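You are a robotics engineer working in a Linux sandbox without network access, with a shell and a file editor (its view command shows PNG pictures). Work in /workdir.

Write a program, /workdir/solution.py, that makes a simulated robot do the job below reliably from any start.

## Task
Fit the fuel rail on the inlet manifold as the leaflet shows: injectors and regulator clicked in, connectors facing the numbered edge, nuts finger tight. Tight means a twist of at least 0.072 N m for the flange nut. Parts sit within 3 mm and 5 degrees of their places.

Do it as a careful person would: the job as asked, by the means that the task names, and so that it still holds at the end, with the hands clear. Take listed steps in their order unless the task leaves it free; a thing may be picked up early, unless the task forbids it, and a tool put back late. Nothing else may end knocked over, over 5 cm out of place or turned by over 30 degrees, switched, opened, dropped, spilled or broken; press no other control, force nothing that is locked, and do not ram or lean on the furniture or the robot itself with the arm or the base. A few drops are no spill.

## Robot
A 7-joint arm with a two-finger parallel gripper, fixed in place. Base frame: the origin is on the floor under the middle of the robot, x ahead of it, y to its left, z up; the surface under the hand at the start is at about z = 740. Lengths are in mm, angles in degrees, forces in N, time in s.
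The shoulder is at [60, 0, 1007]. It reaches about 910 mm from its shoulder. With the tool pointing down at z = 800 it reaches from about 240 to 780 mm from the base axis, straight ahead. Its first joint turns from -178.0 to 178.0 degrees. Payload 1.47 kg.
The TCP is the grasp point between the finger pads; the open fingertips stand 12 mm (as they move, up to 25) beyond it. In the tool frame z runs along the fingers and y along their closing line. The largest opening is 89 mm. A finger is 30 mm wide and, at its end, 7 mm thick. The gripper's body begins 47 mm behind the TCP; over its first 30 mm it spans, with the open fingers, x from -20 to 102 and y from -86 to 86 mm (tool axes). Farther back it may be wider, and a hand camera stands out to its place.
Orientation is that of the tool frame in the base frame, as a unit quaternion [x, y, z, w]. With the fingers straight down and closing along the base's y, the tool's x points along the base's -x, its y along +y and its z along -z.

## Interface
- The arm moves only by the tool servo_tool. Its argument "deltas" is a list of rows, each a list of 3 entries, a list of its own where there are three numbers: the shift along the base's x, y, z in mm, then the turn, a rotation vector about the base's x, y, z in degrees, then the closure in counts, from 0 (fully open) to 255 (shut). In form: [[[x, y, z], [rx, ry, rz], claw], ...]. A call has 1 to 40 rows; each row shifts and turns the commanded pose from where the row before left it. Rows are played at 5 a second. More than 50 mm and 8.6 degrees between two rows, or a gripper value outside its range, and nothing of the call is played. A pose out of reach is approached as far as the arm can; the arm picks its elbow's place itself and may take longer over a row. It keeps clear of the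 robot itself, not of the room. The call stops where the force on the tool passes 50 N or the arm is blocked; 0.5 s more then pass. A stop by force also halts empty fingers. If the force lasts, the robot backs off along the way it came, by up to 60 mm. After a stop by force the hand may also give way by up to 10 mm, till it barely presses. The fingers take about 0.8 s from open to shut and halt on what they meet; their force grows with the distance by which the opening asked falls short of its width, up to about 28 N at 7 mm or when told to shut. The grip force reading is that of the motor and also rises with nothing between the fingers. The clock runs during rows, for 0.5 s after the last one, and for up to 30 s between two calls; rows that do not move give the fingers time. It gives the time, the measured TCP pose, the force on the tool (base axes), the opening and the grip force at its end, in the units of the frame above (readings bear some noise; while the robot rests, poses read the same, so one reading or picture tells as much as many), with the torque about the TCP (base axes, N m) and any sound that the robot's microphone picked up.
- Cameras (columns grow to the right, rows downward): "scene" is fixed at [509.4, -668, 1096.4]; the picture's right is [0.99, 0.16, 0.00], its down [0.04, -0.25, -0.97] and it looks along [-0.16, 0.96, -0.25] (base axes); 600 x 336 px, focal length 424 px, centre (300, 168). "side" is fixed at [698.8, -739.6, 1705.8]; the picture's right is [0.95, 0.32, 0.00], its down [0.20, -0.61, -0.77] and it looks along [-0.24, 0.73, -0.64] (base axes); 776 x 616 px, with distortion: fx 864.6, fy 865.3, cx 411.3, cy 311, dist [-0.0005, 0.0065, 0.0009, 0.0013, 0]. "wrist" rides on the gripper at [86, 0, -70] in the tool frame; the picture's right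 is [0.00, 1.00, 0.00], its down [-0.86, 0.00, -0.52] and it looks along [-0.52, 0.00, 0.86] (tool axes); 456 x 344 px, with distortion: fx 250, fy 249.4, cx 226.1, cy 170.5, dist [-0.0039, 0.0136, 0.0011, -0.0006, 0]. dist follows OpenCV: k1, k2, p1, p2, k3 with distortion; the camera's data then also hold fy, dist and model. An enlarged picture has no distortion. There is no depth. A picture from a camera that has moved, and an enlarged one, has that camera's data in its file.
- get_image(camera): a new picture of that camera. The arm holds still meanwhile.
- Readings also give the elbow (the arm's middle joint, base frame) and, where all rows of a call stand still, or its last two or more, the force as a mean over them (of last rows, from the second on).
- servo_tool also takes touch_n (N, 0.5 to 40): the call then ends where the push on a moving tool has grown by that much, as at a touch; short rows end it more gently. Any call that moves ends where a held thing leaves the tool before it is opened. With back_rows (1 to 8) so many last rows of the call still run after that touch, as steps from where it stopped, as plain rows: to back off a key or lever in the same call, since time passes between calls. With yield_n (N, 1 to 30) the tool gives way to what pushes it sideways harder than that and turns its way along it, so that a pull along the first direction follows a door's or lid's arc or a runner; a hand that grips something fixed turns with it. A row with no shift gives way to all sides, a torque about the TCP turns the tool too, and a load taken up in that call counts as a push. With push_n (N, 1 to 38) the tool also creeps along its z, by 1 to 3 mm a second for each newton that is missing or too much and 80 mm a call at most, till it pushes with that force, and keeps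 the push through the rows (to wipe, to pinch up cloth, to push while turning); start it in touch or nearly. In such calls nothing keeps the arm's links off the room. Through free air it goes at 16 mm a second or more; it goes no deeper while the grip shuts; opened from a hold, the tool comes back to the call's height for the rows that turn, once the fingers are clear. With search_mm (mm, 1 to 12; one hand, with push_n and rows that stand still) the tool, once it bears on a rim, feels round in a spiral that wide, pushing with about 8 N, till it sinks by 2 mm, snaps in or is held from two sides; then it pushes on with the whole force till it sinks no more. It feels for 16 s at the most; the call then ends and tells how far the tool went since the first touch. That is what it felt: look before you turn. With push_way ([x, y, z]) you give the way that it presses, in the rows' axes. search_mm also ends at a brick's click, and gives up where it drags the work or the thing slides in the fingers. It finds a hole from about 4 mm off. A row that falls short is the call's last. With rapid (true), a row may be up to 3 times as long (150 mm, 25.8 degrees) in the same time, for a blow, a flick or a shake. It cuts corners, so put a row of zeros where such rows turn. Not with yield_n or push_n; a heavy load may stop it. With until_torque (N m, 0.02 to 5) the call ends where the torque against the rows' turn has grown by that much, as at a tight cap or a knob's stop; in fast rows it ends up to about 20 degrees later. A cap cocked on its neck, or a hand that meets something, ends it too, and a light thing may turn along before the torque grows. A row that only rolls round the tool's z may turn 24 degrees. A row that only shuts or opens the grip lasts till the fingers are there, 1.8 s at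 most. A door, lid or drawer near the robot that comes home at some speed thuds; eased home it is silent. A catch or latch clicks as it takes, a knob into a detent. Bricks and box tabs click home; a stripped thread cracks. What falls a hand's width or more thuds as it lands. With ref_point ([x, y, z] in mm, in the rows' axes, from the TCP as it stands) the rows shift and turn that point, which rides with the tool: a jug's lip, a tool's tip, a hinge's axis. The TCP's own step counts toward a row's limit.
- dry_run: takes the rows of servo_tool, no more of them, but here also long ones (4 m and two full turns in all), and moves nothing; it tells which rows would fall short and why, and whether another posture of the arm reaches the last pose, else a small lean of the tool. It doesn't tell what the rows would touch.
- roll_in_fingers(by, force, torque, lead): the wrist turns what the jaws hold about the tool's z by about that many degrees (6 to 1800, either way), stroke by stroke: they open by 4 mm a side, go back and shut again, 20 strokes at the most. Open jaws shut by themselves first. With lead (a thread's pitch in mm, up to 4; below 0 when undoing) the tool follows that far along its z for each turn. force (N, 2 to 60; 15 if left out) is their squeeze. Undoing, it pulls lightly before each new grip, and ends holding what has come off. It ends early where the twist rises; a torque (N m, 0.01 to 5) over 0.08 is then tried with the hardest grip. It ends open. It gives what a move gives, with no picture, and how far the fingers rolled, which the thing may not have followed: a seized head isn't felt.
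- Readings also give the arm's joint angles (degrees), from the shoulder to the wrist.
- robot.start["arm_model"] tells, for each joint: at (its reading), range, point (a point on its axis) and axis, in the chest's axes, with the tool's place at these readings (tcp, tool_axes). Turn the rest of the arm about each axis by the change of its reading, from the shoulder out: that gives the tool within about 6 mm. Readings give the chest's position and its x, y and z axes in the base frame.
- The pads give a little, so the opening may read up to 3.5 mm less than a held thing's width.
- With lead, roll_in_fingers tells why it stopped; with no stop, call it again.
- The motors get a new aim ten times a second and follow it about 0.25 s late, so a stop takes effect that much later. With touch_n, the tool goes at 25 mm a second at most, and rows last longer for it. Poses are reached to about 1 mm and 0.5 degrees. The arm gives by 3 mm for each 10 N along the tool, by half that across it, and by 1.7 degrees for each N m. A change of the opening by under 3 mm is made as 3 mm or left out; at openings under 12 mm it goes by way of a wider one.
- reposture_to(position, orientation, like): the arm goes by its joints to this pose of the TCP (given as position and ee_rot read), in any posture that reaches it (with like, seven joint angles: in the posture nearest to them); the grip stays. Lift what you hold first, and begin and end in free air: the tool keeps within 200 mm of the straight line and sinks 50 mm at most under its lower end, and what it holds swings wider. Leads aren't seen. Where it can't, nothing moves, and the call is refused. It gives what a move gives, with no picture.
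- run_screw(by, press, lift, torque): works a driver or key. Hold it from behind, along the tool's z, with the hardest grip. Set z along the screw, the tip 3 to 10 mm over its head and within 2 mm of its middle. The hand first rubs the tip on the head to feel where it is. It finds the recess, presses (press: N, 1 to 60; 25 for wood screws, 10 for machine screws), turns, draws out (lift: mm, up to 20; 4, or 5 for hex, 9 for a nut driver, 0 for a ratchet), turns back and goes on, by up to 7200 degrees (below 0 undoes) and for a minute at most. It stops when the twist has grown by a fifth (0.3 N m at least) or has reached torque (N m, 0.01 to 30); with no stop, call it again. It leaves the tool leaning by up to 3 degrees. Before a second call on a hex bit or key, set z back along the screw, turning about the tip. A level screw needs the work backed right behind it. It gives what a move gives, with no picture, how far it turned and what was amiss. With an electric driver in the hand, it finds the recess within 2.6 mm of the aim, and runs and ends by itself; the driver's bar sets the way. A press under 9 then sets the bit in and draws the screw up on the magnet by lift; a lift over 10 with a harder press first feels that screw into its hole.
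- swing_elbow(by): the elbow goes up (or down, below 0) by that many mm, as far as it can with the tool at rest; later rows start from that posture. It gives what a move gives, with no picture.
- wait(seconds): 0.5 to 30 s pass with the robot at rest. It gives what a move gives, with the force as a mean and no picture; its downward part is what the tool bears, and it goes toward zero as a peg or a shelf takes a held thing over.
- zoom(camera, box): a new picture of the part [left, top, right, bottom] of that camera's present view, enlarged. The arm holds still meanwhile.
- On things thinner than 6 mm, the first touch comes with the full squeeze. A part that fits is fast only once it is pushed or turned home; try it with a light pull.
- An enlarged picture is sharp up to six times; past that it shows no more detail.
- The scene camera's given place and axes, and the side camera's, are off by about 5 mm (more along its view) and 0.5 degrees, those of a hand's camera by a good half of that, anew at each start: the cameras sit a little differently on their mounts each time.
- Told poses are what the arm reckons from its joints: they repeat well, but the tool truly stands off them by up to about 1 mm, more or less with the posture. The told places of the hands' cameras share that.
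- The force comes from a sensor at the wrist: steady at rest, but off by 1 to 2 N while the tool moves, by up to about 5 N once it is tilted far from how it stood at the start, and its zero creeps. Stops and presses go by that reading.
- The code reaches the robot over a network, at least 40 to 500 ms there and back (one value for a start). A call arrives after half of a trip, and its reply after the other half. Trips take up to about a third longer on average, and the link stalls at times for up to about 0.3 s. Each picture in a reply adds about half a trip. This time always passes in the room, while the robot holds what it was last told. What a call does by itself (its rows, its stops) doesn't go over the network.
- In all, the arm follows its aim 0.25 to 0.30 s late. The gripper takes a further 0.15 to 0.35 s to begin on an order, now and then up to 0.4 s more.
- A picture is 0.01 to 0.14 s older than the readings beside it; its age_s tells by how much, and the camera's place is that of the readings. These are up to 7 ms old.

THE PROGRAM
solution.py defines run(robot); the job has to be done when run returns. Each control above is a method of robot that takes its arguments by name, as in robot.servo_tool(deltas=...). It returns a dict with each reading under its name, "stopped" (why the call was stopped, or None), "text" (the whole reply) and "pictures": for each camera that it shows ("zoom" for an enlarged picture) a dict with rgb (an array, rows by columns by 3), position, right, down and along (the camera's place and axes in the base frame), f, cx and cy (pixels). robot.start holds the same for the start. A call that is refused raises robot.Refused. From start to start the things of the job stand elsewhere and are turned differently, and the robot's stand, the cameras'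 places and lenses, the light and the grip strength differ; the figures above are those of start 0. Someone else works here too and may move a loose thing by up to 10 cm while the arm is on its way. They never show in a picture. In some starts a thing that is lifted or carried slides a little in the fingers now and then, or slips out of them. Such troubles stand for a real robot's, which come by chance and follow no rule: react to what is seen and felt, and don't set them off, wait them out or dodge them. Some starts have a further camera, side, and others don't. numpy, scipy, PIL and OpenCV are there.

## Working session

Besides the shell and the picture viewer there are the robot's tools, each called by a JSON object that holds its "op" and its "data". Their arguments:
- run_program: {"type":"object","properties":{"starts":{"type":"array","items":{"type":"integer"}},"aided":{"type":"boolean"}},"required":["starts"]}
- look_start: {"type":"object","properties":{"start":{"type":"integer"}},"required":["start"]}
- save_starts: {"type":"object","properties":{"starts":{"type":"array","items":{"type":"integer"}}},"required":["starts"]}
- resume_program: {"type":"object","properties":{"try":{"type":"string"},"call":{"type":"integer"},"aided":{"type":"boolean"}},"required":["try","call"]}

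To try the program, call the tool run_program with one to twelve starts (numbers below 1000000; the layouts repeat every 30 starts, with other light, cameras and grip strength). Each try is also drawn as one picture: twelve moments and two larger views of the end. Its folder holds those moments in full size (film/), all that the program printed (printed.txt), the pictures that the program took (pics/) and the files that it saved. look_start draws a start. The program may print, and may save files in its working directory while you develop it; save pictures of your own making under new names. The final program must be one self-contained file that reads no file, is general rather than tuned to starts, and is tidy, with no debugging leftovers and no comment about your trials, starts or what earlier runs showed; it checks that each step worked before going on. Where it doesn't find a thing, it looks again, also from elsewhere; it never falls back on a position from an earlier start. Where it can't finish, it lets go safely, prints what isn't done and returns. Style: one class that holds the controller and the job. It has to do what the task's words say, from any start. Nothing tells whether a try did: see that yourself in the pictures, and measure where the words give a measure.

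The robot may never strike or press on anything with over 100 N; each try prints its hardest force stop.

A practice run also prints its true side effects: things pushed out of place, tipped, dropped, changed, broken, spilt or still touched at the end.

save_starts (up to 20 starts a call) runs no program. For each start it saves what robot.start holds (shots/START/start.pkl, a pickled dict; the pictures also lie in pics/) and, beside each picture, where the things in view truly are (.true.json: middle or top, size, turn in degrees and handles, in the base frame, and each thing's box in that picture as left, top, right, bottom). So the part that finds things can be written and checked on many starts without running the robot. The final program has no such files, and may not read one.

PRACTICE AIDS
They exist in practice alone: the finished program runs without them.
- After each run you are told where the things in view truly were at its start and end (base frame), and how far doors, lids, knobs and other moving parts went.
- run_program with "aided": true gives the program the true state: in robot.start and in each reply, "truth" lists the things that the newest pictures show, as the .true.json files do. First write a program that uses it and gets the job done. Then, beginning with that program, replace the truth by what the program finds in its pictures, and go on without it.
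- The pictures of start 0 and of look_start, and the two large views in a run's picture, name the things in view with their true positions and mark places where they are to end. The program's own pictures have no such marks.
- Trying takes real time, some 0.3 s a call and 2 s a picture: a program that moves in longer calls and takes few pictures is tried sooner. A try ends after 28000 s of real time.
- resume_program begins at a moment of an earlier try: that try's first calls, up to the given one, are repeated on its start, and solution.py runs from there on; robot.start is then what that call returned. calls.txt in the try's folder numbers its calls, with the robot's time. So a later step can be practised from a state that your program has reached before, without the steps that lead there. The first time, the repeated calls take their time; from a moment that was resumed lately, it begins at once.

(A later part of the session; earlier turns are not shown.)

```bash
cd /workdir; sed -n 1,420p job.py
```

```text
"""Fits the fuel rail on the inlet manifold: injectors, spacers, rail, nuts, regulator.

Lengths are in mm and angles in degrees. A pose is a 4 x 4 matrix in the base frame.
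Everything is found and measured with the wrist camera.
"""
import re
from itertools import product
from types import SimpleNamespace as Record

import cv2
import numpy as np
from numpy.linalg import inv, norm
from scipy.optimize import least_squares
from scipy.sparse.csgraph import dijkstra
from scipy.spatial.transform import Rotation


# ---------------------------------------------------------------- geometry

def shift(x=0.0, y=0.0, z=0.0):
    x, y, z = np.broadcast_arrays(x, y, z)
    pose = np.tile(np.eye(4), x.shape + (1, 1))
    pose[..., :3, 3] = np.stack([x, y, z], -1)
    return pose


def turn(x=0.0, y=0.0, z=0.0):
    """The rotation with this rotation vector."""
    vector = np.stack(np.broadcast_arrays(x, y, z), -1)
    pose = np.tile(np.eye(4), vector.shape[:-1] + (1, 1))
    matrices = Rotation.from_rotvec(vector.reshape(-1, 3), degrees=True).as_matrix()
    pose[..., :3, :3] = matrices.reshape(vector.shape + (3,))
    return pose


def frame(x, y, z, origin=(0, 0, 0)):
    pose = np.eye(4)
    pose[:3] = np.column_stack([x, y, z, origin])
    return pose


def apply(pose, points):
    points = np.asarray(points, float)
    if points.ndim == 1:
        return pose[..., :3, :3] @ points + pose[..., :3, 3]
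    return points @ np.swapaxes(pose[..., :3, :3], -1, -2) + pose[..., None, :3, 3]


def spin(start, goal):
    """The rotation vector that leads from one pose's orientation to another's."""
    relative = goal[..., :3, :3] @ np.swapaxes(start[..., :3, :3], -1, -2)
    return Rotation.from_matrix(relative).as_rotvec(degrees=True)


def unit(vector):
    return vector / (norm(vector, axis=-1, keepdims=True) + 1e-12)


def heading(vector):
    return np.degrees(np.arctan2(vector[..., 1], vector[..., 0]))


def wrap(angle):
    return (angle + 180) % 360 - 180


def ramp(value, low, high):
    return np.clip((value - low) / (high - low), 0, 1)


def downward(yaw, lean=0.0):
    """The tool pointing down with its camera toward yaw, its tip leaning the same way."""
    return turn(z=yaw) @ turn(y=-np.asarray(lean, float)) @ turn(x=180)


# ---------------------------------------------------------------- shapes

def box(colour, x, y, z, pose=np.eye(4)):
    limits = np.array([x, y, z], float)
    return Record(colour=colour, round=False, half=np.ptp(limits, axis=1) / 2,
                  pose=pose @ shift(*limits.mean(1)), corners=apply(pose, list(product(x, y, z))))


def rod(colour, z, radius, pose=np.eye(4), top=None, sides=32):
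    """A cylinder along z, or a cone if its top has another radius."""
    radii = (radius, radius if top is None else top)
    angles = np.linspace(0, 2 * np.pi, sides, endpoint=False)
    corners = [(r * np.cos(a), r * np.sin(a), h) for r, h in zip(radii, z) for a in angles]
    return Record(colour=colour, round=True, half=np.array([max(radii), (z[1] - z[0]) / 2]),
                  pose=pose @ shift(z=np.mean(z)), corners=apply(pose, corners))


def distance(solid, pose, points):
    """How far the points lie outside a solid of a thing that has this pose."""
    local = apply(inv(pose @ solid.pose), points)
    if solid.round:
        local = np.stack([np.hypot(local[:, 0], local[:, 1]), local[:, 2]], -1)
    excess = abs(local) - solid.half
    return norm(np.maximum(excess, 0), axis=1) + np.minimum(excess.max(1), 0)


TABLE = 740.0
UP = np.array([0.0, 0.0, 1.0])

# The manifold's frame lies on the table under the middle of the row of bosses: x runs from
# boss 1 to boss 4 and -y points at the numbered edge. A fitted part has the same axes.
BOSSES = [np.array([x, 0, 45]) for x in (-144.75, -48.25, 48.25, 144.75)]
STUDS = [np.array([x, 32.2, 133.5]) for x in (-96.5, 96.5)]
POST_TOP, SPACER_TOP, TAB_TOP = 94.0, 114.0, 119.0
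PILOT, PITCH = 7.2, 1.25  # how far a nut slides on before its thread takes, and the thread's pitch
TWIST = 0.12  # N m: finger tight, with a margin
TABS = [np.array([x, 32.2, 32]) for x in (-96.5, 96.5)]
SOCKET = np.array([169.3, 0, 44])

SHAPES = {
    'injector': [
        rod('grey', (0, 3), 4.9, top=6.25), rod('grey', (3, 12.6), 6.25), rod('grey', (12.6, 27.3), 10.5),
        rod('green', (27.3, 44.4), 10.5), rod('green', (44.4, 50.1), 10.5, top=5.8),
        rod('green', (50.1, 61.4), 5.8), rod('black', (61.4, 63.5), 7), rod('green', (63.5, 67), 5.7),
        box('green', (-7.45, 7.45), (-5.75, 5.75), (8, 26.1), shift(z=32.1) @ turn(x=62.4))],
    'regulator': [
        rod('spigot', (0, 10.5), 6.1), rod('gold', (10.5, 16), 12, top=19), rod('gold', (16, 26), 19),
        rod('gold', (26, 30.5), 21), rod('gold', (30.5, 44.5), 18.7),
        rod('gold', (44.5, 48.5), 18.7, top=12), rod('gold', (48.5, 61.5), 2.5)],
    'spacer': [rod('grey', (0, 20), 9.5)],
    'nut': [rod('grey', (0, 2), 8.2), rod('grey', (2, 10), 6.9)],
    'rail': [
        box('red', (-189, 185), (-11, 11), (12, 32)),
        rod('red', (32, 44), 11, shift(SOCKET[0])),
        rod('inlet', (189, 216), 5, shift(z=22) @ turn(y=-90)),
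        *[rod('red', (0, 12), 10.5, shift(x)) for x, _, _ in BOSSES],
        *[box('red', (x - 11, x + 11), (11, y), (26, 32)) for x, y, _ in TABS],
        *[rod('red', (26, 32), 11, shift(x, y)) for x, y, _ in TABS]],
    'injector block': [box('wood', (-62, 62), (-58, 58), (0, 22))],
    'regulator block': [box('wood', (-40, 40), (-40, 40), (0, 22))],
    'leaflet': [
        box('paper', (-210, 210), (0, 3), (0, 306), turn(x=-30)),
        box('foot', (-210, 210), (3, 193), (0, 2))],
    'manifold': [
        box('blue', (-222, 222), (-33, 101), (0, 8)), box('cast', (-193, 193), (-19, 72), (8, 20)),
        box('cast', (-183, 183), (118, 127), (30, 101)),
        *[rod('cast', (8, 12), 5, shift(x, y)) for x in (-213, 213) for y in (-23, 91)],
        *[rod('cast', (20, z), 13.3, shift(x)) for x, _, z in BOSSES],
        *[rod('cast', (20, 72), 19, shift(x, 40)) for x, _, _ in BOSSES],
        *[rod('cast', (32, 118), 20, shift(x, 0, 65) @ turn(x=-90)) for x, _, _ in BOSSES],
        *[rod('cast', (20, POST_TOP), 8, shift(x, y)) for x, y, _ in STUDS],
        *[rod('cast', (POST_TOP, z), 4, shift(x, y)) for x, y, z in STUDS]]}
CORNERS = {kind: np.vstack([s.corners for s in solids]) for kind, solids in SHAPES.items()}
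MIDDLE = {kind: (points.min(0) + points.max(0)) / 2 for kind, points in CORNERS.items()}
MIDDLE['injector'][1] = MIDDLE['rail'][1] = 0
RADIUS = {kind: norm(points - MIDDLE[kind], axis=1).max() for kind, points in CORNERS.items()}

# How each kind is searched for: how many there are, its colours, the height at which these
# lie, the turns to try and the ways in which it can rest.
UPRIGHT = [np.eye(4)]
LOOKS = {
    'manifold': Record(count=1, tries=3, colours=['blue'], height=8, yaws=range(0, 360, 3), rests=UPRIGHT),
    'injector block': Record(count=1, tries=4, colours=['wood'], height=22, yaws=range(0, 180, 6), rests=UPRIGHT),
    'regulator block': Record(count=1, tries=4, colours=['wood'], height=22, yaws=range(0, 90, 6), rests=UPRIGHT),
    'rail': Record(count=1, tries=3, colours=['red'], height=28, yaws=range(0, 360, 3),
                   rests=[turn(x=tilt) for tilt in (0, 90)]),
    'regulator': Record(count=1, tries=3, colours=['gold'], height=21, yaws=range(0, 360, 12),
                        rests=[turn(y=tilt) for tilt in (90, 51, 133)]),
    'injector': Record(count=4, tries=8, colours=['green', 'grey'], height=11, yaws=range(0, 360, 10),
                       rests=[turn(y=90) @ turn(z=-roll) for roll in (0, 55, 90, 125, 180)] + [turn(x=62)]),
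    'spacer': Record(count=2, tries=2, colours=['grey'], height=10, yaws=range(0, 90, 10),
                     rests=[turn(z=yaw) @ turn(y=90) for yaw in (0, 90)]),
    'nut': Record(count=2, tries=2, colours=['grey'], height=8, yaws=range(0, 90, 10),
                  rests=[turn(z=yaw) @ turn(y=98) for yaw in (0, 90, 180, 270)])}

# Nuts and spacers are told apart by the height and the radius of their bore's mouth.
TINY = {'spacer': (20, 5.5), 'nut': (10, 4.4)}

# Where the fingers can pinch each kind: a point and the closing directions in its own frame,
# its width there, and what it costs to choose that pinch.
AROUND = turn(z=np.arange(0, 360, 15))[:, :3, 0]
NEAR_X, NEAR_Y = (turn(z=np.add.outer((0, 180), (0, -5, 5, -10, 10)).ravel())[:, :3, axis] for axis in (0, 1))
Y, Z = np.eye(3)[1:]
ANY_YAW = turn(z=np.arange(0, 360, 30))
PINCHES = {
    'injector': [((0, -8.2, 39), NEAR_Y, 37.4, 0), ((0, 0, 31), NEAR_X, 21, 0),
                 ((0, 0, 20), AROUND, 21, 6), ((0, 0, 33.5), [Z, -Z], 67, 8), ((0, 0, 54), AROUND, 12, 14)],
    'regulator': [((0, 0, 28.3), AROUND, 42, 0), ((0, 0, 30.75), [Z, -Z], 61.5, 14)],
    'spacer': [((0, 0, 13), AROUND, 19, 0)],
    'nut': [((0, 0, 7), AROUND, 13.8, 0), ((0, 0, 1), AROUND, 16.4, 10)],
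    'rail': [((x, 0, 22), [way, -way], width, abs(x) / 6) for way, width, x in
             [(Y, 22, x) for x in (0, -20, 20, -45, 45)] + [(Z, 20, x) for x in (0, -15, 15)]]}

# The parts that plug in: the holes of their blocks, the radius of a hole and how deep they go.
HOLES = {'injector': [(4 + x, y, 22) for x in (-30, 30) for y in (-29, 29)], 'regulator': [(0, 0, 22)]}
BORES = {'injector': 7.5, 'regulator': 6.7}
DEPTHS = {'injector': 12.6, 'regulator': 10.5}


def thing(kind, pose, fixed=False):
    return Record(kind=kind, pose=pose, fixed=fixed, score=1.0, doubt=0.0, moves=0)


def middle(item):
    return apply(item.pose, MIDDLE[item.kind])


def resting(kind, attitude):
    """The pose of a thing that rests on z = 0 in this attitude, its middle over the origin."""
    pose = attitude @ shift(*-MIDDLE[kind])
    return shift(z=-apply(pose, CORNERS[kind])[:, 2].min()) @ pose


# ---------------------------------------------------------------- the hand

FULL_GAP = 88.8
SWIVEL = 99  # the first joint's limit, which keeps the arm off the pole on its stand
STEEPEST = 75  # the tool's greatest lean near the table
STILL = [(np.zeros(3), np.zeros(3))]
CAMERA = frame([0, 1, 0], [-0.8562, 0, -0.5166], [-0.5166, 0, 0.8562], [86, 0, -70])


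def fingertip(gap):
    """How far the fingertips stand beyond the TCP."""
    return np.sqrt(55 ** 2 - (gap / 2 - 8.9) ** 2) - 30.04


def hand_balls(gap):
    """Balls (x, y, z, radius) in the tool's frame that cover the hand."""
    tip, inner = fingertip(gap), gap / 2
    finger = [(x, inner + 3.5, tip - 3.5 - back, 4) for x in np.linspace(-11.5, 11.5, 5)
              for back in np.linspace(0, 33, 7)]
    finger += [(x, inner + 9, tip - 12.5 - back, 5) for x in (-3.5, 3.5) for back in range(0, 29, 7)]
    finger += [(x, inner + 11.5, tip - 46, 8) for x in (-8, 0, 8)]
    knuckle = (inner + 20, tip - 58)
    elbow = (np.interp(gap, (19, 47, 89), (52, 64, 78)), -np.interp(gap, (19, 47, 89), (50, 58, 74)))
    finger += [(0, y, z, 12) for y, z in np.linspace(knuckle, elbow, 4)]
    finger += [(0, y, z, 15) for y, z in np.linspace(elbow, (45, -100), 4)[1:]]
    body = [(x, y, -59, 14) for x in (-12, 12) for y in np.linspace(-38, 38, 5)]
    body += [(0, y, -92, 33) for y in (-22, 22)] + [(0, y, -135, 46) for y in (-10, 10)]
    body += [(0, 0, -180, 50), (0, 0, -225, 52)] + [(-45, y, z, 15) for y in (-7, 7) for z in (-91, -103, -116)]
    body += [(91, 0, -83, 24), (70, 0, -95, 15), (50, 0, -106, 15)]
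    return np.vstack([finger, np.array(finger) * [1, -1, 1, 1], body])


def headroom(tool, gap):
    """How far the hand stays above the table."""
    balls = hand_balls(gap)
    return (apply(tool, balls[:, :3])[:, 2] - balls[:, 3]).min() - TABLE


def part_balls(kind):
    """Balls (x, y, z, radius) in a part's frame that cover it."""
    balls = []
    for solid in SHAPES[kind]:
        half = solid.half[[0, 0, 1]] if solid.round else solid.half
        longest = half.argmax()
        radius = np.sort(half)[1]
        for along in np.linspace(-1, 1, int(half[longest] / radius) * 2 - 1) * (half[longest] - radius):
            balls.append([*apply(solid.pose, np.eye(3)[longest] * along), radius + 2])
    return np.array(balls)


# ---------------------------------------------------------------- pictures

def project(view, points):
    local = (np.asarray(points, float) - view.pose[:3, 3]) @ view.pose[:3, :3]
    return local[..., :2] / np.maximum(local[..., 2:], 5) * view.f + view.centre


def sample(image, view, points):
    """The image's values where a list or a grid of points appears in the view."""
    pixels = project(view, points).astype(np.float32)
    values = cv2.remap(image, np.atleast_2d(pixels[..., 0]), np.atleast_2d(pixels[..., 1]), cv2.INTER_LINEAR)
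    return values.reshape(pixels.shape[:-1])


def paint(image, pixels, value):
    hull = cv2.convexHull(np.round(np.clip(pixels, -3e4, 3e4) * 8).astype(np.int32))
    cv2.fillConvexPoly(image, hull, value, shift=3)


def table_colour(pictures):
    pixels = np.vstack([cv2.blur(rgb.astype(np.float32), (5, 5)).reshape(-1, 3) for rgb in pictures])
    red, green, blue = pixels.T
    dull_green = (green > 1.1 * red) & (green < 1.5 * red) & (green > 1.1 * blue) & (green > 35)
    return np.median(pixels[dull_green], axis=0) if dull_green.any() else np.median(pixels, axis=0)


def classify(rgb, table):
    """For each colour, a map from 0 to 1. The table's colour sets the white balance."""
    balanced = cv2.GaussianBlur(rgb.astype(np.float32), (0, 0), 0.7) * np.float32([64, 80, 70] / table)
    logs = np.log(balanced + 3)
    a, b = logs[..., 0] - logs[..., 1], logs[..., 2] - logs[..., 1]
    grey = ramp(np.hypot(a, b), 0.19, 0.09)
    return {'green': np.maximum(ramp(a, -0.35, -0.65), ramp(a, -0.25, -0.35) * ramp(balanced[..., 1] - balanced[..., 0], 28, 44)),
            'red': ramp(a, 0.3, 0.55),
            'gold': ramp(b, -0.4, -0.62) * ramp(a, -0.2, -0.05),
            'wood': ramp(a - b, 0.1, 0.26) * ramp(a, -0.02, 0.08) * ramp(a, 0.45, 0.35) * ramp(b, -0.5, -0.4),
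            'blue': ramp(b - a, 0.08, 0.24) * ramp(b, 0, 0.06),
            'table': ramp(np.hypot(a + 0.2, b + 0.12), 0.16, 0.1) * ramp(balanced[..., 1], 25, 35),
            'grey': grey, 'paper': ramp(a, -0.14, -0.06) * ramp(balanced.mean(2), 62, 82),
            'light': balanced.mean(2),
            'green tint': -a, 'grey tint': a, 'red tint': a, 'gold tint': a - 2 * b}


def mosaic(views, masks, colours, grid):
    """Colour maps over a level grid of points, from the views that look down most steeply."""
    total = np.full(grid.shape[:2], 1e-9, np.float32)
    maps = {colour: np.zeros_like(total) for colour in colours}
    for view, mask in zip(views, masks):
        weight = sample(mask, view, grid) * unit(view.pose[:3, 3] - grid)[..., 2].astype(np.float32) ** 20
        total += weight
        for colour in colours:
            maps[colour] += weight * sample(view.maps[colour], view, grid)
    return {colour: maps[colour] / total for colour in colours}


def level_grid(centre, half, step):
    offsets = np.arange(-round(half / step), round(half / step) + 1) * step
    x, y = np.meshgrid(offsets, offsets)
    return centre + np.stack([x, y, 0 * x], -1)


def stencil(kind, pose, step):
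    """For each colour of a thing seen from above: weights, positive on it and negative around it."""
    rim = max(2, round(np.clip(RADIUS[kind] / 8, 4, 12) / step))
    half = int(RADIUS[kind] / step) + rim
    labels = np.zeros((2 * half + 1,) * 2, np.uint8)
    colours = LOOKS[kind].colours
    for solid in sorted(SHAPES[kind], key=lambda s: (pose @ s.pose)[2, 3]):
        label = colours.index(solid.colour) + 1 if solid.colour in colours else 0
        paint(labels, apply(pose, solid.corners)[:, :2] / step + half, label)
    weights = {}
    for label, colour in enumerate(colours, 1):
        inside = np.float32(labels == label)
        around = cv2.dilate(inside, cv2.getStructuringElement(cv2.MORPH_ELLIPSE, (2 * rim + 1,) * 2)) - inside
        weights[colour] = (inside / inside.sum() - around / around.sum()) / (1 if label == 1 else 4)
    return weights


def outline(view, item, colours):
    """Points on the visible outline of a thing's colours, with their outward normals."""
    eye = view.pose[:3, 3]
    labels = np.zeros_like(view.seen)
    edges = {colour: [] for colour in colours}
    for solid in sorted(SHAPES[item.kind], key=lambda s: -norm((item.pose @ s.pose)[:3, 3] - eye)):
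        corners = apply(item.pose, solid.corners)
        pixels = project(view, corners)
        paint(labels, pixels, colours.index(solid.colour) + 1 if solid.colour in colours else 0)
        if solid.colour in colours:
            starts = corners[cv2.convexHull(np.float32(pixels), returnPoints=False)[:, 0]]
            sides = np.roll(starts, -1, 0) - starts
            normals = unit(np.cross(sides, starts - eye))
            normals *= np.sign(((starts - corners.mean(0)) * normals).sum(1))[:, None]
            marks = np.concatenate([[0], np.cumsum(norm(sides, axis=1))])
            along = np.arange(0, marks[-1], np.clip(RADIUS[item.kind] / 40, 0.7, 3))
            index = np.searchsorted(marks, along, 'right') - 1
            points = starts[index] + unit(sides[index]) * (along - marks[index])[:, None]
            edges[solid.colour].append(np.hstack([points, normals[index]]))
    for label, colour in enumerate(colours, 1):
        points, normals = np.hsplit(np.vstack(edges[colour]), 2)
        margin = normals * max(0.8, 1.5 * norm(middle(item) - eye) / view.f)
        own = np.float32(labels == label)
        keep = (sample(own, view, points - margin) > 0.5) & (sample(own, view, points + margin) < 0.5)
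        keep &= np.minimum(sample(view.open, view, points + margin), sample(view.open, view, points - margin)) > 0.9
        if keep.any():
            yield colour, points[keep], normals[keep]


def colour_edges(profiles):
    """Where along each profile a colour map ends, and how clearly."""
    sums = np.cumsum(profiles - 0.5, axis=1) - 0.002 * abs(np.arange(41) - 20)
    peak = sums.max(1)
    return sums.argmax(1) + 0.5, ramp(peak, 0, 4) * ramp(peak - sums[:, -1], 0, 4)


def tint_edges(profiles):
    """Where along each profile a tint falls most steeply, and how clearly."""
    fall = -np.gradient(cv2.GaussianBlur(profiles, (9, 3), 1.5), axis=1) * np.hanning(61)[10:-10]
    crest = np.maximum(fall - 0.6 * fall.max(1, keepdims=True), 0) + 1e-9
    return crest @ np.arange(41) / crest.sum(1), ramp(fall.max(1), 0.004, 0.02)


def fit(item, views, slack, reach=6.0, axes=np.eye(4), colours=None, sharp=False):
    """Moves a thing's pose until its outline lies on the colour edges, and scores the result.

    slack: how far it may be off along and about the three axes. sharp: for close views.
    """
    colours = colours or LOOKS[item.kind].colours
    basis = np.kron(np.eye(2), axes[:3, :3])
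    stiffness = np.diag(1 / np.square(slack))
    moved = np.zeros(6)
    item.score = 0.0
    for span in np.geomspace(reach, max(1.5, reach / 5), 9):
        centre = middle(item)
        rows, errors, weights, scores = [], [], [], []
        for view in views:
            pixel = norm(centre - view.pose[:3, 3]) / view.f
            steps = np.linspace(-1, 1, 41) * max(span, 2.5 * pixel)
            for colour, points, normals in outline(view, item, colours):
                profiles = sample(view.maps[colour + ' tint' * sharp], view, points[:, None] + normals[:, None] * steps[:, None])
                edges, quality = tint_edges(profiles) if sharp else colour_edges(profiles)
                share = 1.0 if colour == colours[0] else 0.3
                rows.append(np.hstack([normals, np.radians(np.cross(points - centre, normals))]) @ basis)
                errors.append(np.interp(edges, np.arange(41), steps))
                inliers = quality / (1 + (errors[-1] / (0.4 * steps[-1])) ** 2)
                weights.append(share * inliers / (0.5 + pixel) ** 2)
                if share == 1:
                    scores.append(inliers if sharp else profiles[:, :18].mean(1) - profiles[:, 23:].mean(1))
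        if not scores:
            break
        rows, errors, weights = np.vstack(rows), np.concatenate(errors), np.concatenate(weights)
        step = np.linalg.solve(rows.T * weights @ rows + stiffness, rows.T @ (weights * errors) - stiffness @ moved)
        moved += step
        step = basis @ step
        item.pose = shift(*(centre + step[:3])) @ turn(*step[3:]) @ shift(*-centre) @ item.pose
        item.score = float(np.concatenate(scores).mean())
    return item


def settle(item, views):
    """Fits a lying part closely, and lets it rest on the table where it nearly does."""
    fit(item, views, (5, 5, 3, 10, 10, 20), 2.5, sharp=True)
    axis, centre = item.pose[:3, 2], middle(item)
```

```bash
cd /workdir; sed -n 420,800p job.py
```

```text
    axis, centre = item.pose[:3, 2], middle(item)
    if abs(axis[2]) < 0.08:
        level = turn(*np.degrees(axis[2]) * np.cross(UP, axis))
        item.pose = shift(*centre) @ level @ shift(*-centre) @ item.pose
        fit(item, views, (5, 5, 3, 10, 0.01, 20), 2.0, turn(z=heading(axis)), sharp=True)
    hover = apply(item.pose, CORNERS[item.kind])[:, 2].min() - TABLE
    if abs(hover) < 4:
        item.pose = shift(z=-hover) @ item.pose


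def evidence(item, views):
    """How many more pixels of a thing's main colour than of others lie where its pose puts that colour."""
    total = 0.0
    colour = LOOKS[item.kind].colours[0]
    for view in views:
        mask = np.zeros_like(view.open)
        for solid in sorted(SHAPES[item.kind], key=lambda s: -norm((item.pose @ s.pose - view.pose)[:3, 3])):
            paint(mask, project(view, apply(item.pose, solid.corners)), float(solid.colour == colour))
        total += (mask * view.open * (view.maps[colour] - 0.35)).sum()
    return total


def spots(maps, step):
    """Maps of how much each point looks like a nut or a spacer on the table, and how bright it is."""
    def around(image, radius):
        offsets = np.int32(np.round(radius / step * turn(z=np.arange(16) * 22.5)[:, :2, 0]))
        return np.array([np.roll(image, offset, (0, 1)) for offset in offsets])

    light, tint = (cv2.GaussianBlur(image, (0, 0), 1 / step) for image in (np.log(maps['light'] + 5), maps['grey tint']))
    brighter = around(light, 6) - around(light, 14)
    contrast = np.minimum(abs(brighter), 0.4) + 3 * np.clip(around(tint, 6) - around(tint, 14), 0, 0.25)
    grey = around(maps['grey'], 6).mean(0)
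    bare = around(maps['table'] + maps['wood'] + maps['blue'] + 0.3 * maps['grey'], 15).mean(0)
    return np.sort(contrast, axis=0)[4] * ramp(grey, 0.2, 0.7) * ramp(bare, 0.15, 0.55), brighter.mean(0)


def ring(view, centre, radius, reach, sign=1):
    """The centre of a level circle near a point, or None. sign: 1 if it is darker inside, else -1."""
    step = 0.15
    grid = level_grid(centre, radius + reach + 1.5, step)
    light = view.maps['light']
    image = cv2.GaussianBlur(np.log(sample(light, view, grid) + 10), (0, 0), 1.2)
    slopes = np.gradient(image)[::-1]
    strength = np.hypot(*slopes)
    offsets = level_grid(np.zeros(3), radius + 1, step)
    band = np.exp(-0.5 * ((norm(offsets, axis=2) - radius) / 0.3) ** 2)
    kernels = np.float32(unit(offsets) * band[..., None] / band.sum())
    votes = sign * sum(cv2.matchTemplate(np.float32(slopes[i] / (strength + np.percentile(strength, 90) + 1e-6)),
                                         kernels[..., i].copy(), cv2.TM_CCORR) for i in (0, 1))
    row, column = np.array(np.unravel_index(votes.argmax(), votes.shape)) + len(offsets) // 2
    centre = grid[row, column]
    spokes = turn(z=np.arange(0, 360, 4))[:, :3, 0]
    design = np.column_stack([spokes[:, :2], np.ones(len(spokes))])
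    steps = np.linspace(-0.9, 0.9, 45)
    for _ in range(2):
        profile = sample(light, view, centre + spokes[:, None] * (radius + steps)[:, None])
        rise = np.maximum(sign * np.gradient(profile, axis=1), 0)
        rise = np.maximum(rise - rise.max(1, keepdims=True) / 2, 0) + 1e-9
        edges = rise @ steps / rise.sum(1)
        weights = np.ones(len(edges))
        for _ in range(8):
            answer = np.linalg.lstsq(design * weights[:, None], edges * weights, rcond=None)[0]
            errors = edges - design @ answer
            weights = 1 / np.sqrt(1 + (errors / 0.08) ** 2)
        centre, radius = centre + [answer[0], answer[1], 0], radius + answer[2]
    whole = sample(view.seen, view, centre + spokes * radius).mean() > 0.7
    return centre if whole and votes.max() > 0.2 and np.median(abs(errors)) < 0.15 else None


class FuelRailJob:
    """The controller and the job. A step that goes wrong raises RuntimeError and is tried again."""

    def __init__(self, robot):
        self.robot = robot
        self.arm = {key: np.array(value, float) for key, value in robot.start['arm_model'].items()}
        self.chest = np.array(robot.start['chest position'])
        self.shoulder = self.chest + self.arm['point'][0]
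        self.lens = robot.start['pictures']['wrist']
        self.mount = np.eye(4)
        self.table = self.bench = self.manifold = self.held = None
        self.things, self.mirages, self.misses = [], [], []
        self.claw = self.tries = 0
        self.clicked = False
        self.note(robot.start)

    # ------------------------------------------------------------ the arm and its room

    def note(self, reply):
        self.reply = reply
        self.tool = shift(*reply['position'])
        self.tool[:3, :3] = Rotation.from_quat(reply['ee_rot']).as_matrix()
        self.gap = reply['finger_gap']
        for sound in re.findall('snap|click|pop', str(reply.get('heard'))):
            self.clicked = sound != 'pop'
        if self.held and self.held.firm and (abs(self.gap - self.held.width) > 2.5 or 'left the tool' in str(reply['stopped'])):
            self.held.firm = False
            raise RuntimeError(f'the {self.held.kind} slipped')
        return reply['stopped']

    def bearing(self, point):
        return heading(point - self.shoulder)

    def polar(self, bearing, radius, height):
        """The shift to a point given around the arm's first joint."""
        angle = np.radians(bearing)
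        return shift(self.shoulder[0] + radius * np.cos(angle), self.shoulder[1] + radius * np.sin(angle), height)

    def forward(self, joints):
        """Tool poses, joint points and joint axes for rows of joint angles."""
        link = np.tile(shift(*self.chest), (len(joints), 1, 1))
        points, axes = [], []
        for angles, point, axis in zip((joints - self.arm['at']).T, self.arm['point'], unit(self.arm['axis'])):
            points.append(apply(link, point))
            axes.append(link[:, :3, :3] @ axis)
            link = link @ shift(*point) @ turn(*np.outer(axis, angles)) @ shift(*-point)
        return link @ frame(*self.arm['tool_axes'], self.arm['tcp']), np.stack(points, 1), np.stack(axes, 1)

    def solve(self, poses):
        """Joint angles with the elbow up, and how strained they are (infinite out of reach)."""
        joints = np.tile([0.0, 20, 0, 105, 0, 60, 0], (len(poses), 1))
        joints[:, 0] = self.bearing(poses[:, :3, 3])
        yaws = heading(np.stack([poses[:, 0, 0] - poses[:, 1, 1], poses[:, 1, 0] + poses[:, 0, 1]], -1))
        joints[:, 6] = wrap(joints[:, 0] - yaws)
        for step in range(24):
            tools, points, axes = self.forward(joints)
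            error = np.hstack([(poses - tools)[:, :3, 3] / 300, np.radians(spin(tools, poses))])
            columns = np.concatenate([np.cross(axes, tools[:, None, :3, 3] - points) / 300, axes], 2)
            jacobian = np.swapaxes(columns, 1, 2)
            change = np.zeros_like(joints)
            change[:, 2] = -0.4 * np.radians(joints[:, 2]) * (step < 17)
            wanted = error[..., None] - jacobian @ change[..., None]
            change += (columns @ np.linalg.solve(jacobian @ columns + 1e-3 * np.eye(6), wanted))[..., 0]
            joints += np.degrees(change / np.maximum(1, abs(change).max(1, keepdims=True) / 0.35))
        joints[:, 6] = wrap(joints[:, 6])
        swivel, roll, twist = abs(joints[:, [0, 4, 6]].T)
        elbow, wrist = joints[:, 3], joints[:, 5]
        strain = 6 * (ramp(elbow, 135, 178) + ramp(elbow, 35, 15) + ramp(wrist, 45, 15) + ramp(roll, 60, 120))
        strain += 4 * ramp(twist, 130, 165) + 8 * ramp(twist, 160, 170) + twist / 90 + 6 * ramp(swivel, 85, SWIVEL)
        fine = (norm(error, axis=1) < 0.004) & (15 < elbow) & (elbow < 178) & (15 < wrist) & (wrist < 150)
        return joints, np.where(fine & (swivel < SWIVEL) & (roll < 120) & (twist < 170), strain, np.inf)

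    def room(self, points, radii, things):
        """How far each ball stays from the things, up to 30 mm."""
        flat, radii = points.reshape(-1, 3), np.broadcast_to(radii, points.shape[:-1]).ravel()
        room = np.full(len(flat), 30.0)
        for item in things:
            corners = apply(item.pose, CORNERS[item.kind])
            excess = np.maximum(corners.min(0) - flat, flat - corners.max(0)).max(1)
            near = np.flatnonzero(excess < radii + 30)
            for solid in SHAPES[item.kind] if len(near) else ():
                room[near] = np.minimum(room[near], distance(solid, item.pose, flat[near]) - radii[near])
        return room.reshape(points.shape[:-1])

    def others(self, item):
        return [other for other in self.things if other is not item]

    def clearance(self, poses, gap, things, laden=False):
        """The room left around the hand, and if laden around what it holds, at each pose."""
        balls = hand_balls(gap)
        if laden and self.held:
            load = part_balls(self.held.kind)
            balls = np.vstack([balls, np.column_stack([apply(self.held.grip, load[:, :3]), load[:, 3]])])
        points = apply(poses, balls[:, :3])
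        above = points[..., 2] - balls[:, 3] - TABLE + np.where(balls[:, 3] < 6, 8, 0)
        return np.minimum(self.room(points, balls[:, 3], things), above).min(1)

    def arm_clearance(self, joints):
        _, points, _ = self.forward(joints)
        centres = np.swapaxes(np.linspace(points[:, 3], points[:, 4], 6), 0, 1)
        return np.minimum(self.room(centres, 65, self.things), centres[..., 2] - 65 - TABLE).min(1)

    def rate(self, poses, gap, things, costs=0.0, most=40, lift=0):
        """What each pose costs for tight room and strain. The cheapest are judged, the rest cost infinity.

        lift: the hand must also be free to come down to it from this height.
        """
        costs, rated = costs + np.zeros(len(poses)), np.full(len(poses), np.inf)
        wanted = np.flatnonzero(np.isfinite(costs))
        room = self.clearance(poses[wanted], gap, things)
        costs[wanted] += np.where(room > 0.5, 12 * ramp(room, 6, 0.5) + 2 * ramp(room, 20, 6), np.inf)
        order = np.argsort(costs)[:np.isfinite(costs).sum()]
        for first in range(0, len(order), 100):
            batch = order[first:first + 100]
            joints, strain = self.solve(poses[batch])
            rated[batch] = np.where(self.arm_clearance(joints) > 10, costs[batch] + strain, np.inf)
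            batch = batch[np.isfinite(rated[batch])]
            if lift and len(batch):
                room = np.min([self.clearance(shift(z=lift * share) @ poses[batch], gap, things)
                               for share in (0.3, 0.6, 1)], axis=0)
                free = (room > 1) & np.isfinite(self.solve(shift(z=lift) @ poses[batch])[1])
                rated[batch] += np.where(free, 5 * ramp(room, 10, 1), np.inf)
            if np.isfinite(rated).sum() >= most:
                break
        return rated

    # ------------------------------------------------------------ moving

    def play(self, rows, **options):
        """Plays rows of (shift, turn) and tells why they stopped, if they did."""
        for first in range(0, len(rows), 40):
            deltas = [[np.float64(move).tolist(), np.float64(twist).tolist(), self.claw]
                      for move, twist in rows[first:first + 40]]
            stopped = self.note(self.robot.servo_tool(deltas=deltas, **options))
            if stopped:
                return stopped
        return None

    def follow(self, path, step=40.0, **options):
        rows, here = [], self.tool
        for goal in path:
            move, twist = (goal - here)[:3, 3], spin(here, goal)
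            count = int(max(norm(move) / step, norm(twist) / 8)) + 1
            rows += [(move / count, twist / count)] * count
            here = goal
        return self.play(rows + STILL, **options)

    def set_gap(self, gap):
        self.claw = int(np.clip(round(255 * (1 - gap / FULL_GAP)), 0, 255))
        self.play(STILL)

    def lower(self, depth, force, step=1.0):
        """Goes down until a touch of this force, and tells whether there was one."""
        count = int(np.ceil(abs(depth) / step))
        return self.play([(-UP * depth / count, 0 * UP)] * count + STILL, touch_n=force) is not None

    def rise(self, height):
        goal = shift(z=height) @ self.tool
        stopped = self.follow([goal], step=15)
        if stopped and 'blocked' in stopped:
            self.reposture(goal)
        elif stopped:
            raise RuntimeError(f'stopped while rising: {stopped}')

    def route(self, goal):
        """The shortest clear path to a pose, by way of raised and sidelong poses where they are needed."""
        stops = [self.tool, goal]
        for end in stops[:2]:
            bearing = self.bearing(end[:3, 3])
            yaw = bearing - np.clip(self.solve(end[None])[0][0, 6], -120, 120)
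            stops += [shift(z=rise) @ end for rise in (25, 50, 90, 140, 200, 270)]
            stops += [shift(*side) @ end for side in apply(turn(z=bearing + np.arange(90, 271, 45)), (100, 0, 10))]
            stops += [self.polar(bearing, 420, z) @ downward(yaw) for z in (920, 1000, 1090)]
        stops = np.array(stops)
        joints, strain = self.solve(stops)
        strain[:2] = 0
        lengths = norm(stops[:, None, :3, 3] - stops[:, :3, 3], axis=2) + 20 + strain + strain[:, None]
        if self.held:
            loads = apply(inv(self.manifold.pose), apply(stops @ self.held.grip, MIDDLE[self.held.kind]))
            x, y, _ = np.linspace(loads[:, None], loads[None], 20).T
            lengths *= 1 + 3 * ((abs(x) < 235) & (-45 < y) & (y < 140)).mean(2)
        end_room = self.clearance(stops[:2], self.gap, self.things, True) - 2
        legs = {}

        def leg(a, b):
            straight = norm(stops[a, :2, 3] - stops[b, :2, 3]) < 1 and norm(spin(stops[a], stops[b])) < 1
            count = int(max(abs(joints[a] - joints[b]).max() / 3, norm((stops[a] - stops[b])[:3, 3]) / 15)) + 2
            angles = np.linspace(joints[a], joints[b], count)
            path = self.forward(angles)[0]
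            path[:, 2, 3] = np.linspace(stops[a, 2, 3], stops[b, 2, 3], count)
            path[-1] = stops[b]
            needed = np.full(count, 22.0)
            for end, room in zip(stops, end_room):
                away = norm((path - end)[:, :2, 3], axis=1) + abs(spin(path, end)).max(1)
                needed = np.minimum(needed, room + away / 6)
            if (self.clearance(path, self.gap, self.things, True) < needed).any() or self.arm_clearance(angles).min() < 5:
                lengths[a, b] = np.inf
            return path[-1:] if straight else path[::-2][::-1]

        while True:
            before = dijkstra(lengths, indices=0, return_predecessors=True)[1]
            if before[1] < 0:
                raise RuntimeError('no clear way for the hand')
            steps = [(before[1], 1)]
            while steps[0][0]:
                steps.insert(0, (before[steps[0][0]], steps[0][0]))
            legs.update({step: leg(*step) for step in steps if step not in legs})
            if all(np.isfinite(lengths[step]) for step in steps):
                return [pose for step in steps for pose in legs[step]]

    def travel(self, goal):
        stopped = self.follow(self.route(goal), step=48)
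        if stopped:
            raise RuntimeError(f'stopped on the way: {stopped}')
        swivel, shoulder, drift = self.reply['joint angles'][:3]
        if abs(drift) > (20 if abs(swivel) < 88 else 6) and not self.held:
            if goal[2, 3] > 1000:
                self.reposture(goal)
            elif abs(shoulder) > 12:
                self.note(self.robot.swing_elbow(by=150))
        if norm((goal - self.tool)[:3, 3]) > 5 or norm(spin(self.tool, goal)) > 3:
            raise RuntimeError('the arm fell short')

    def reposture(self, goal):
        """Moves by the joints to a pose, into the plain posture with the elbow up."""
        self.note(self.robot.reposture_to(position=goal[:3, 3].tolist(),
                                          orientation=Rotation.from_matrix(goal[:3, :3]).as_quat().tolist(),
                                          like=self.solve(goal[None])[0][0].tolist()))

    def lookout(self, bearing):
        """A pose high over the table from which the camera looks outward."""
        bearing = np.clip(bearing, 6 - SWIVEL, SWIVEL - 6)
        return self.polar(bearing, 460, 1085) @ downward(bearing, 28)

    # ------------------------------------------------------------ seeing

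    def picture(self, point=None, half=None):
        """A view from the wrist camera, enlarged to half mm around a point if one is given."""
        size = np.array(self.lens['rgb'].shape[1::-1], float)
        centre, extent = size / 2, size / 2
        if point is not None:
            local = apply(inv(self.tool @ CAMERA), point)
            extent = extent * np.clip(self.lens['f'] * half / local[2] / extent[1], 1 / 6, 1)
            centre = local[:2] / local[2] * self.lens['f'] + [self.lens['cx'], self.lens['cy']]
            centre = np.clip(centre, extent, size - extent)
        shot = self.robot.zoom(camera='wrist', box=[*map(float, centre - extent), *map(float, centre + extent)])
        return self.develop(shot['pictures']['zoom'], self.tool, self.gap)

    def develop(self, picture, tool, gap):
        """A view: the picture's colour maps, its camera and where the hand doesn't cover it."""
        told = frame(picture['right'], picture['down'], picture['along'], picture['position'])
        view = Record(rgb=picture['rgb'], told=told, pose=told @ self.mount, f=picture['f'],
                      centre=np.array([picture['cx'], picture['cy']]),
                      seen=np.ones(picture['rgb'].shape[:2], np.float32))
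        balls = hand_balls(gap)
        centres = apply(tool, balls[:, :3])
        depths = apply(inv(view.pose), centres)[:, 2]
        for pixel, depth, radius in zip(project(view, centres), depths, balls[:, 3]):
            if depth > 40 and radius < 20:
                cv2.circle(view.seen, np.int32(pixel).tolist(), int((radius + 5) * view.f / depth), 0, -1)
        view.open = view.seen
        if self.table is not None:
            view.maps = classify(view.rgb, self.table)
        return view

    def all_of(self, kind, fixed=False):
        return [item for item in self.things if item.kind == kind and item.fixed == fixed]

    def uncovered(self, view, kind):
        """Where in the view a thing of this kind could show, and nothing known could be taken for it."""
        mask = view.seen.copy()
        for item in self.things:
            alike = 'block' in item.kind if 'block' in kind else kind in TINY and item.kind in ('injector', 'regulator', 'rail', 'leaflet')
            for solid in SHAPES[item.kind] if item.fixed or item.kind != kind else ():
                corners = apply(item.pose, solid.corners)
                if alike or (item.fixed and (corners[:, 2].max() > TABLE + 30 or kind == 'leaflet')):
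                    paint(mask, project(view, corners), 0)
        return cv2.erode(mask, np.ones((3, 3), np.uint8))

    def find_leaflet(self, views):
        """The leaflet stands behind the manifold, with paper inside its border and none outside."""
        edge = [(x, 0, 0) for x in range(-200, 201, 25)] + [(x, 0, z) for x in (-210, 210) for z in range(10, 150, 20)]
        inward = np.array([(0, 0, 1) if z == 0 else (-np.sign(x), 0, 0) for x, _, z in edge])
        inner = apply(turn(x=-30), edge + 7 * inward)
        outer = np.where(inward[:, 2:] > 0, np.array(edge) - [0, 9, 0], apply(turn(x=-30), edge - 9 * inward))
        x, y, yaw = np.array(list(product(range(-300, 301, 12), range(120, 381, 8), range(-45, 46, 3)))).T
        poses = self.manifold.pose @ shift(x, y) @ turn(z=yaw)
        scores = np.zeros(len(poses))
        for view in views:
            view.open = self.uncovered(view, 'leaflet')
            signed = (view.maps['paper'] - 0.5) * view.open
            for batch in np.array_split(np.arange(len(poses)), 8):
                inside, outside = (sample(signed, view, apply(poses[batch], points)) for points in (inner, outer))
                scores[batch] += np.minimum(inside, -outside).sum(1) + (inside - outside).sum(1) / 2
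        leaflet = thing('leaflet', poses[scores.argmax()], fixed=True)
        return fit(leaflet, views, (20, 20, 0.05, 0.01, 0.01, 10), reach=12, colours=['paper'])

    def in_sight(self, item, views):
        corners = apply(item.pose, CORNERS[item.kind])
        return np.max([sample(view.seen, view, corners) for view in views], axis=0).mean() > 0.9

    def search(self, kind, views, centre, half, floor=TABLE):
        """The things of a kind that the views show within a square, the likeliest first."""
        look = LOOKS[kind]
        step = float(np.clip(min(RADIUS[kind] / 10, half / 80), 1, 2.5))
        margin = int(2 * RADIUS[kind] / step) + 14
        grid = level_grid(np.array([centre[0], centre[1], floor + look.height]), half, step)
        for view in views:
            view.open = self.uncovered(view, kind)
        maps = mosaic(views, [view.open for view in views], look.colours, grid)
        maps = {colour: np.pad(values, margin) for colour, values in maps.items()}
        main = maps[look.colours[0]]
```

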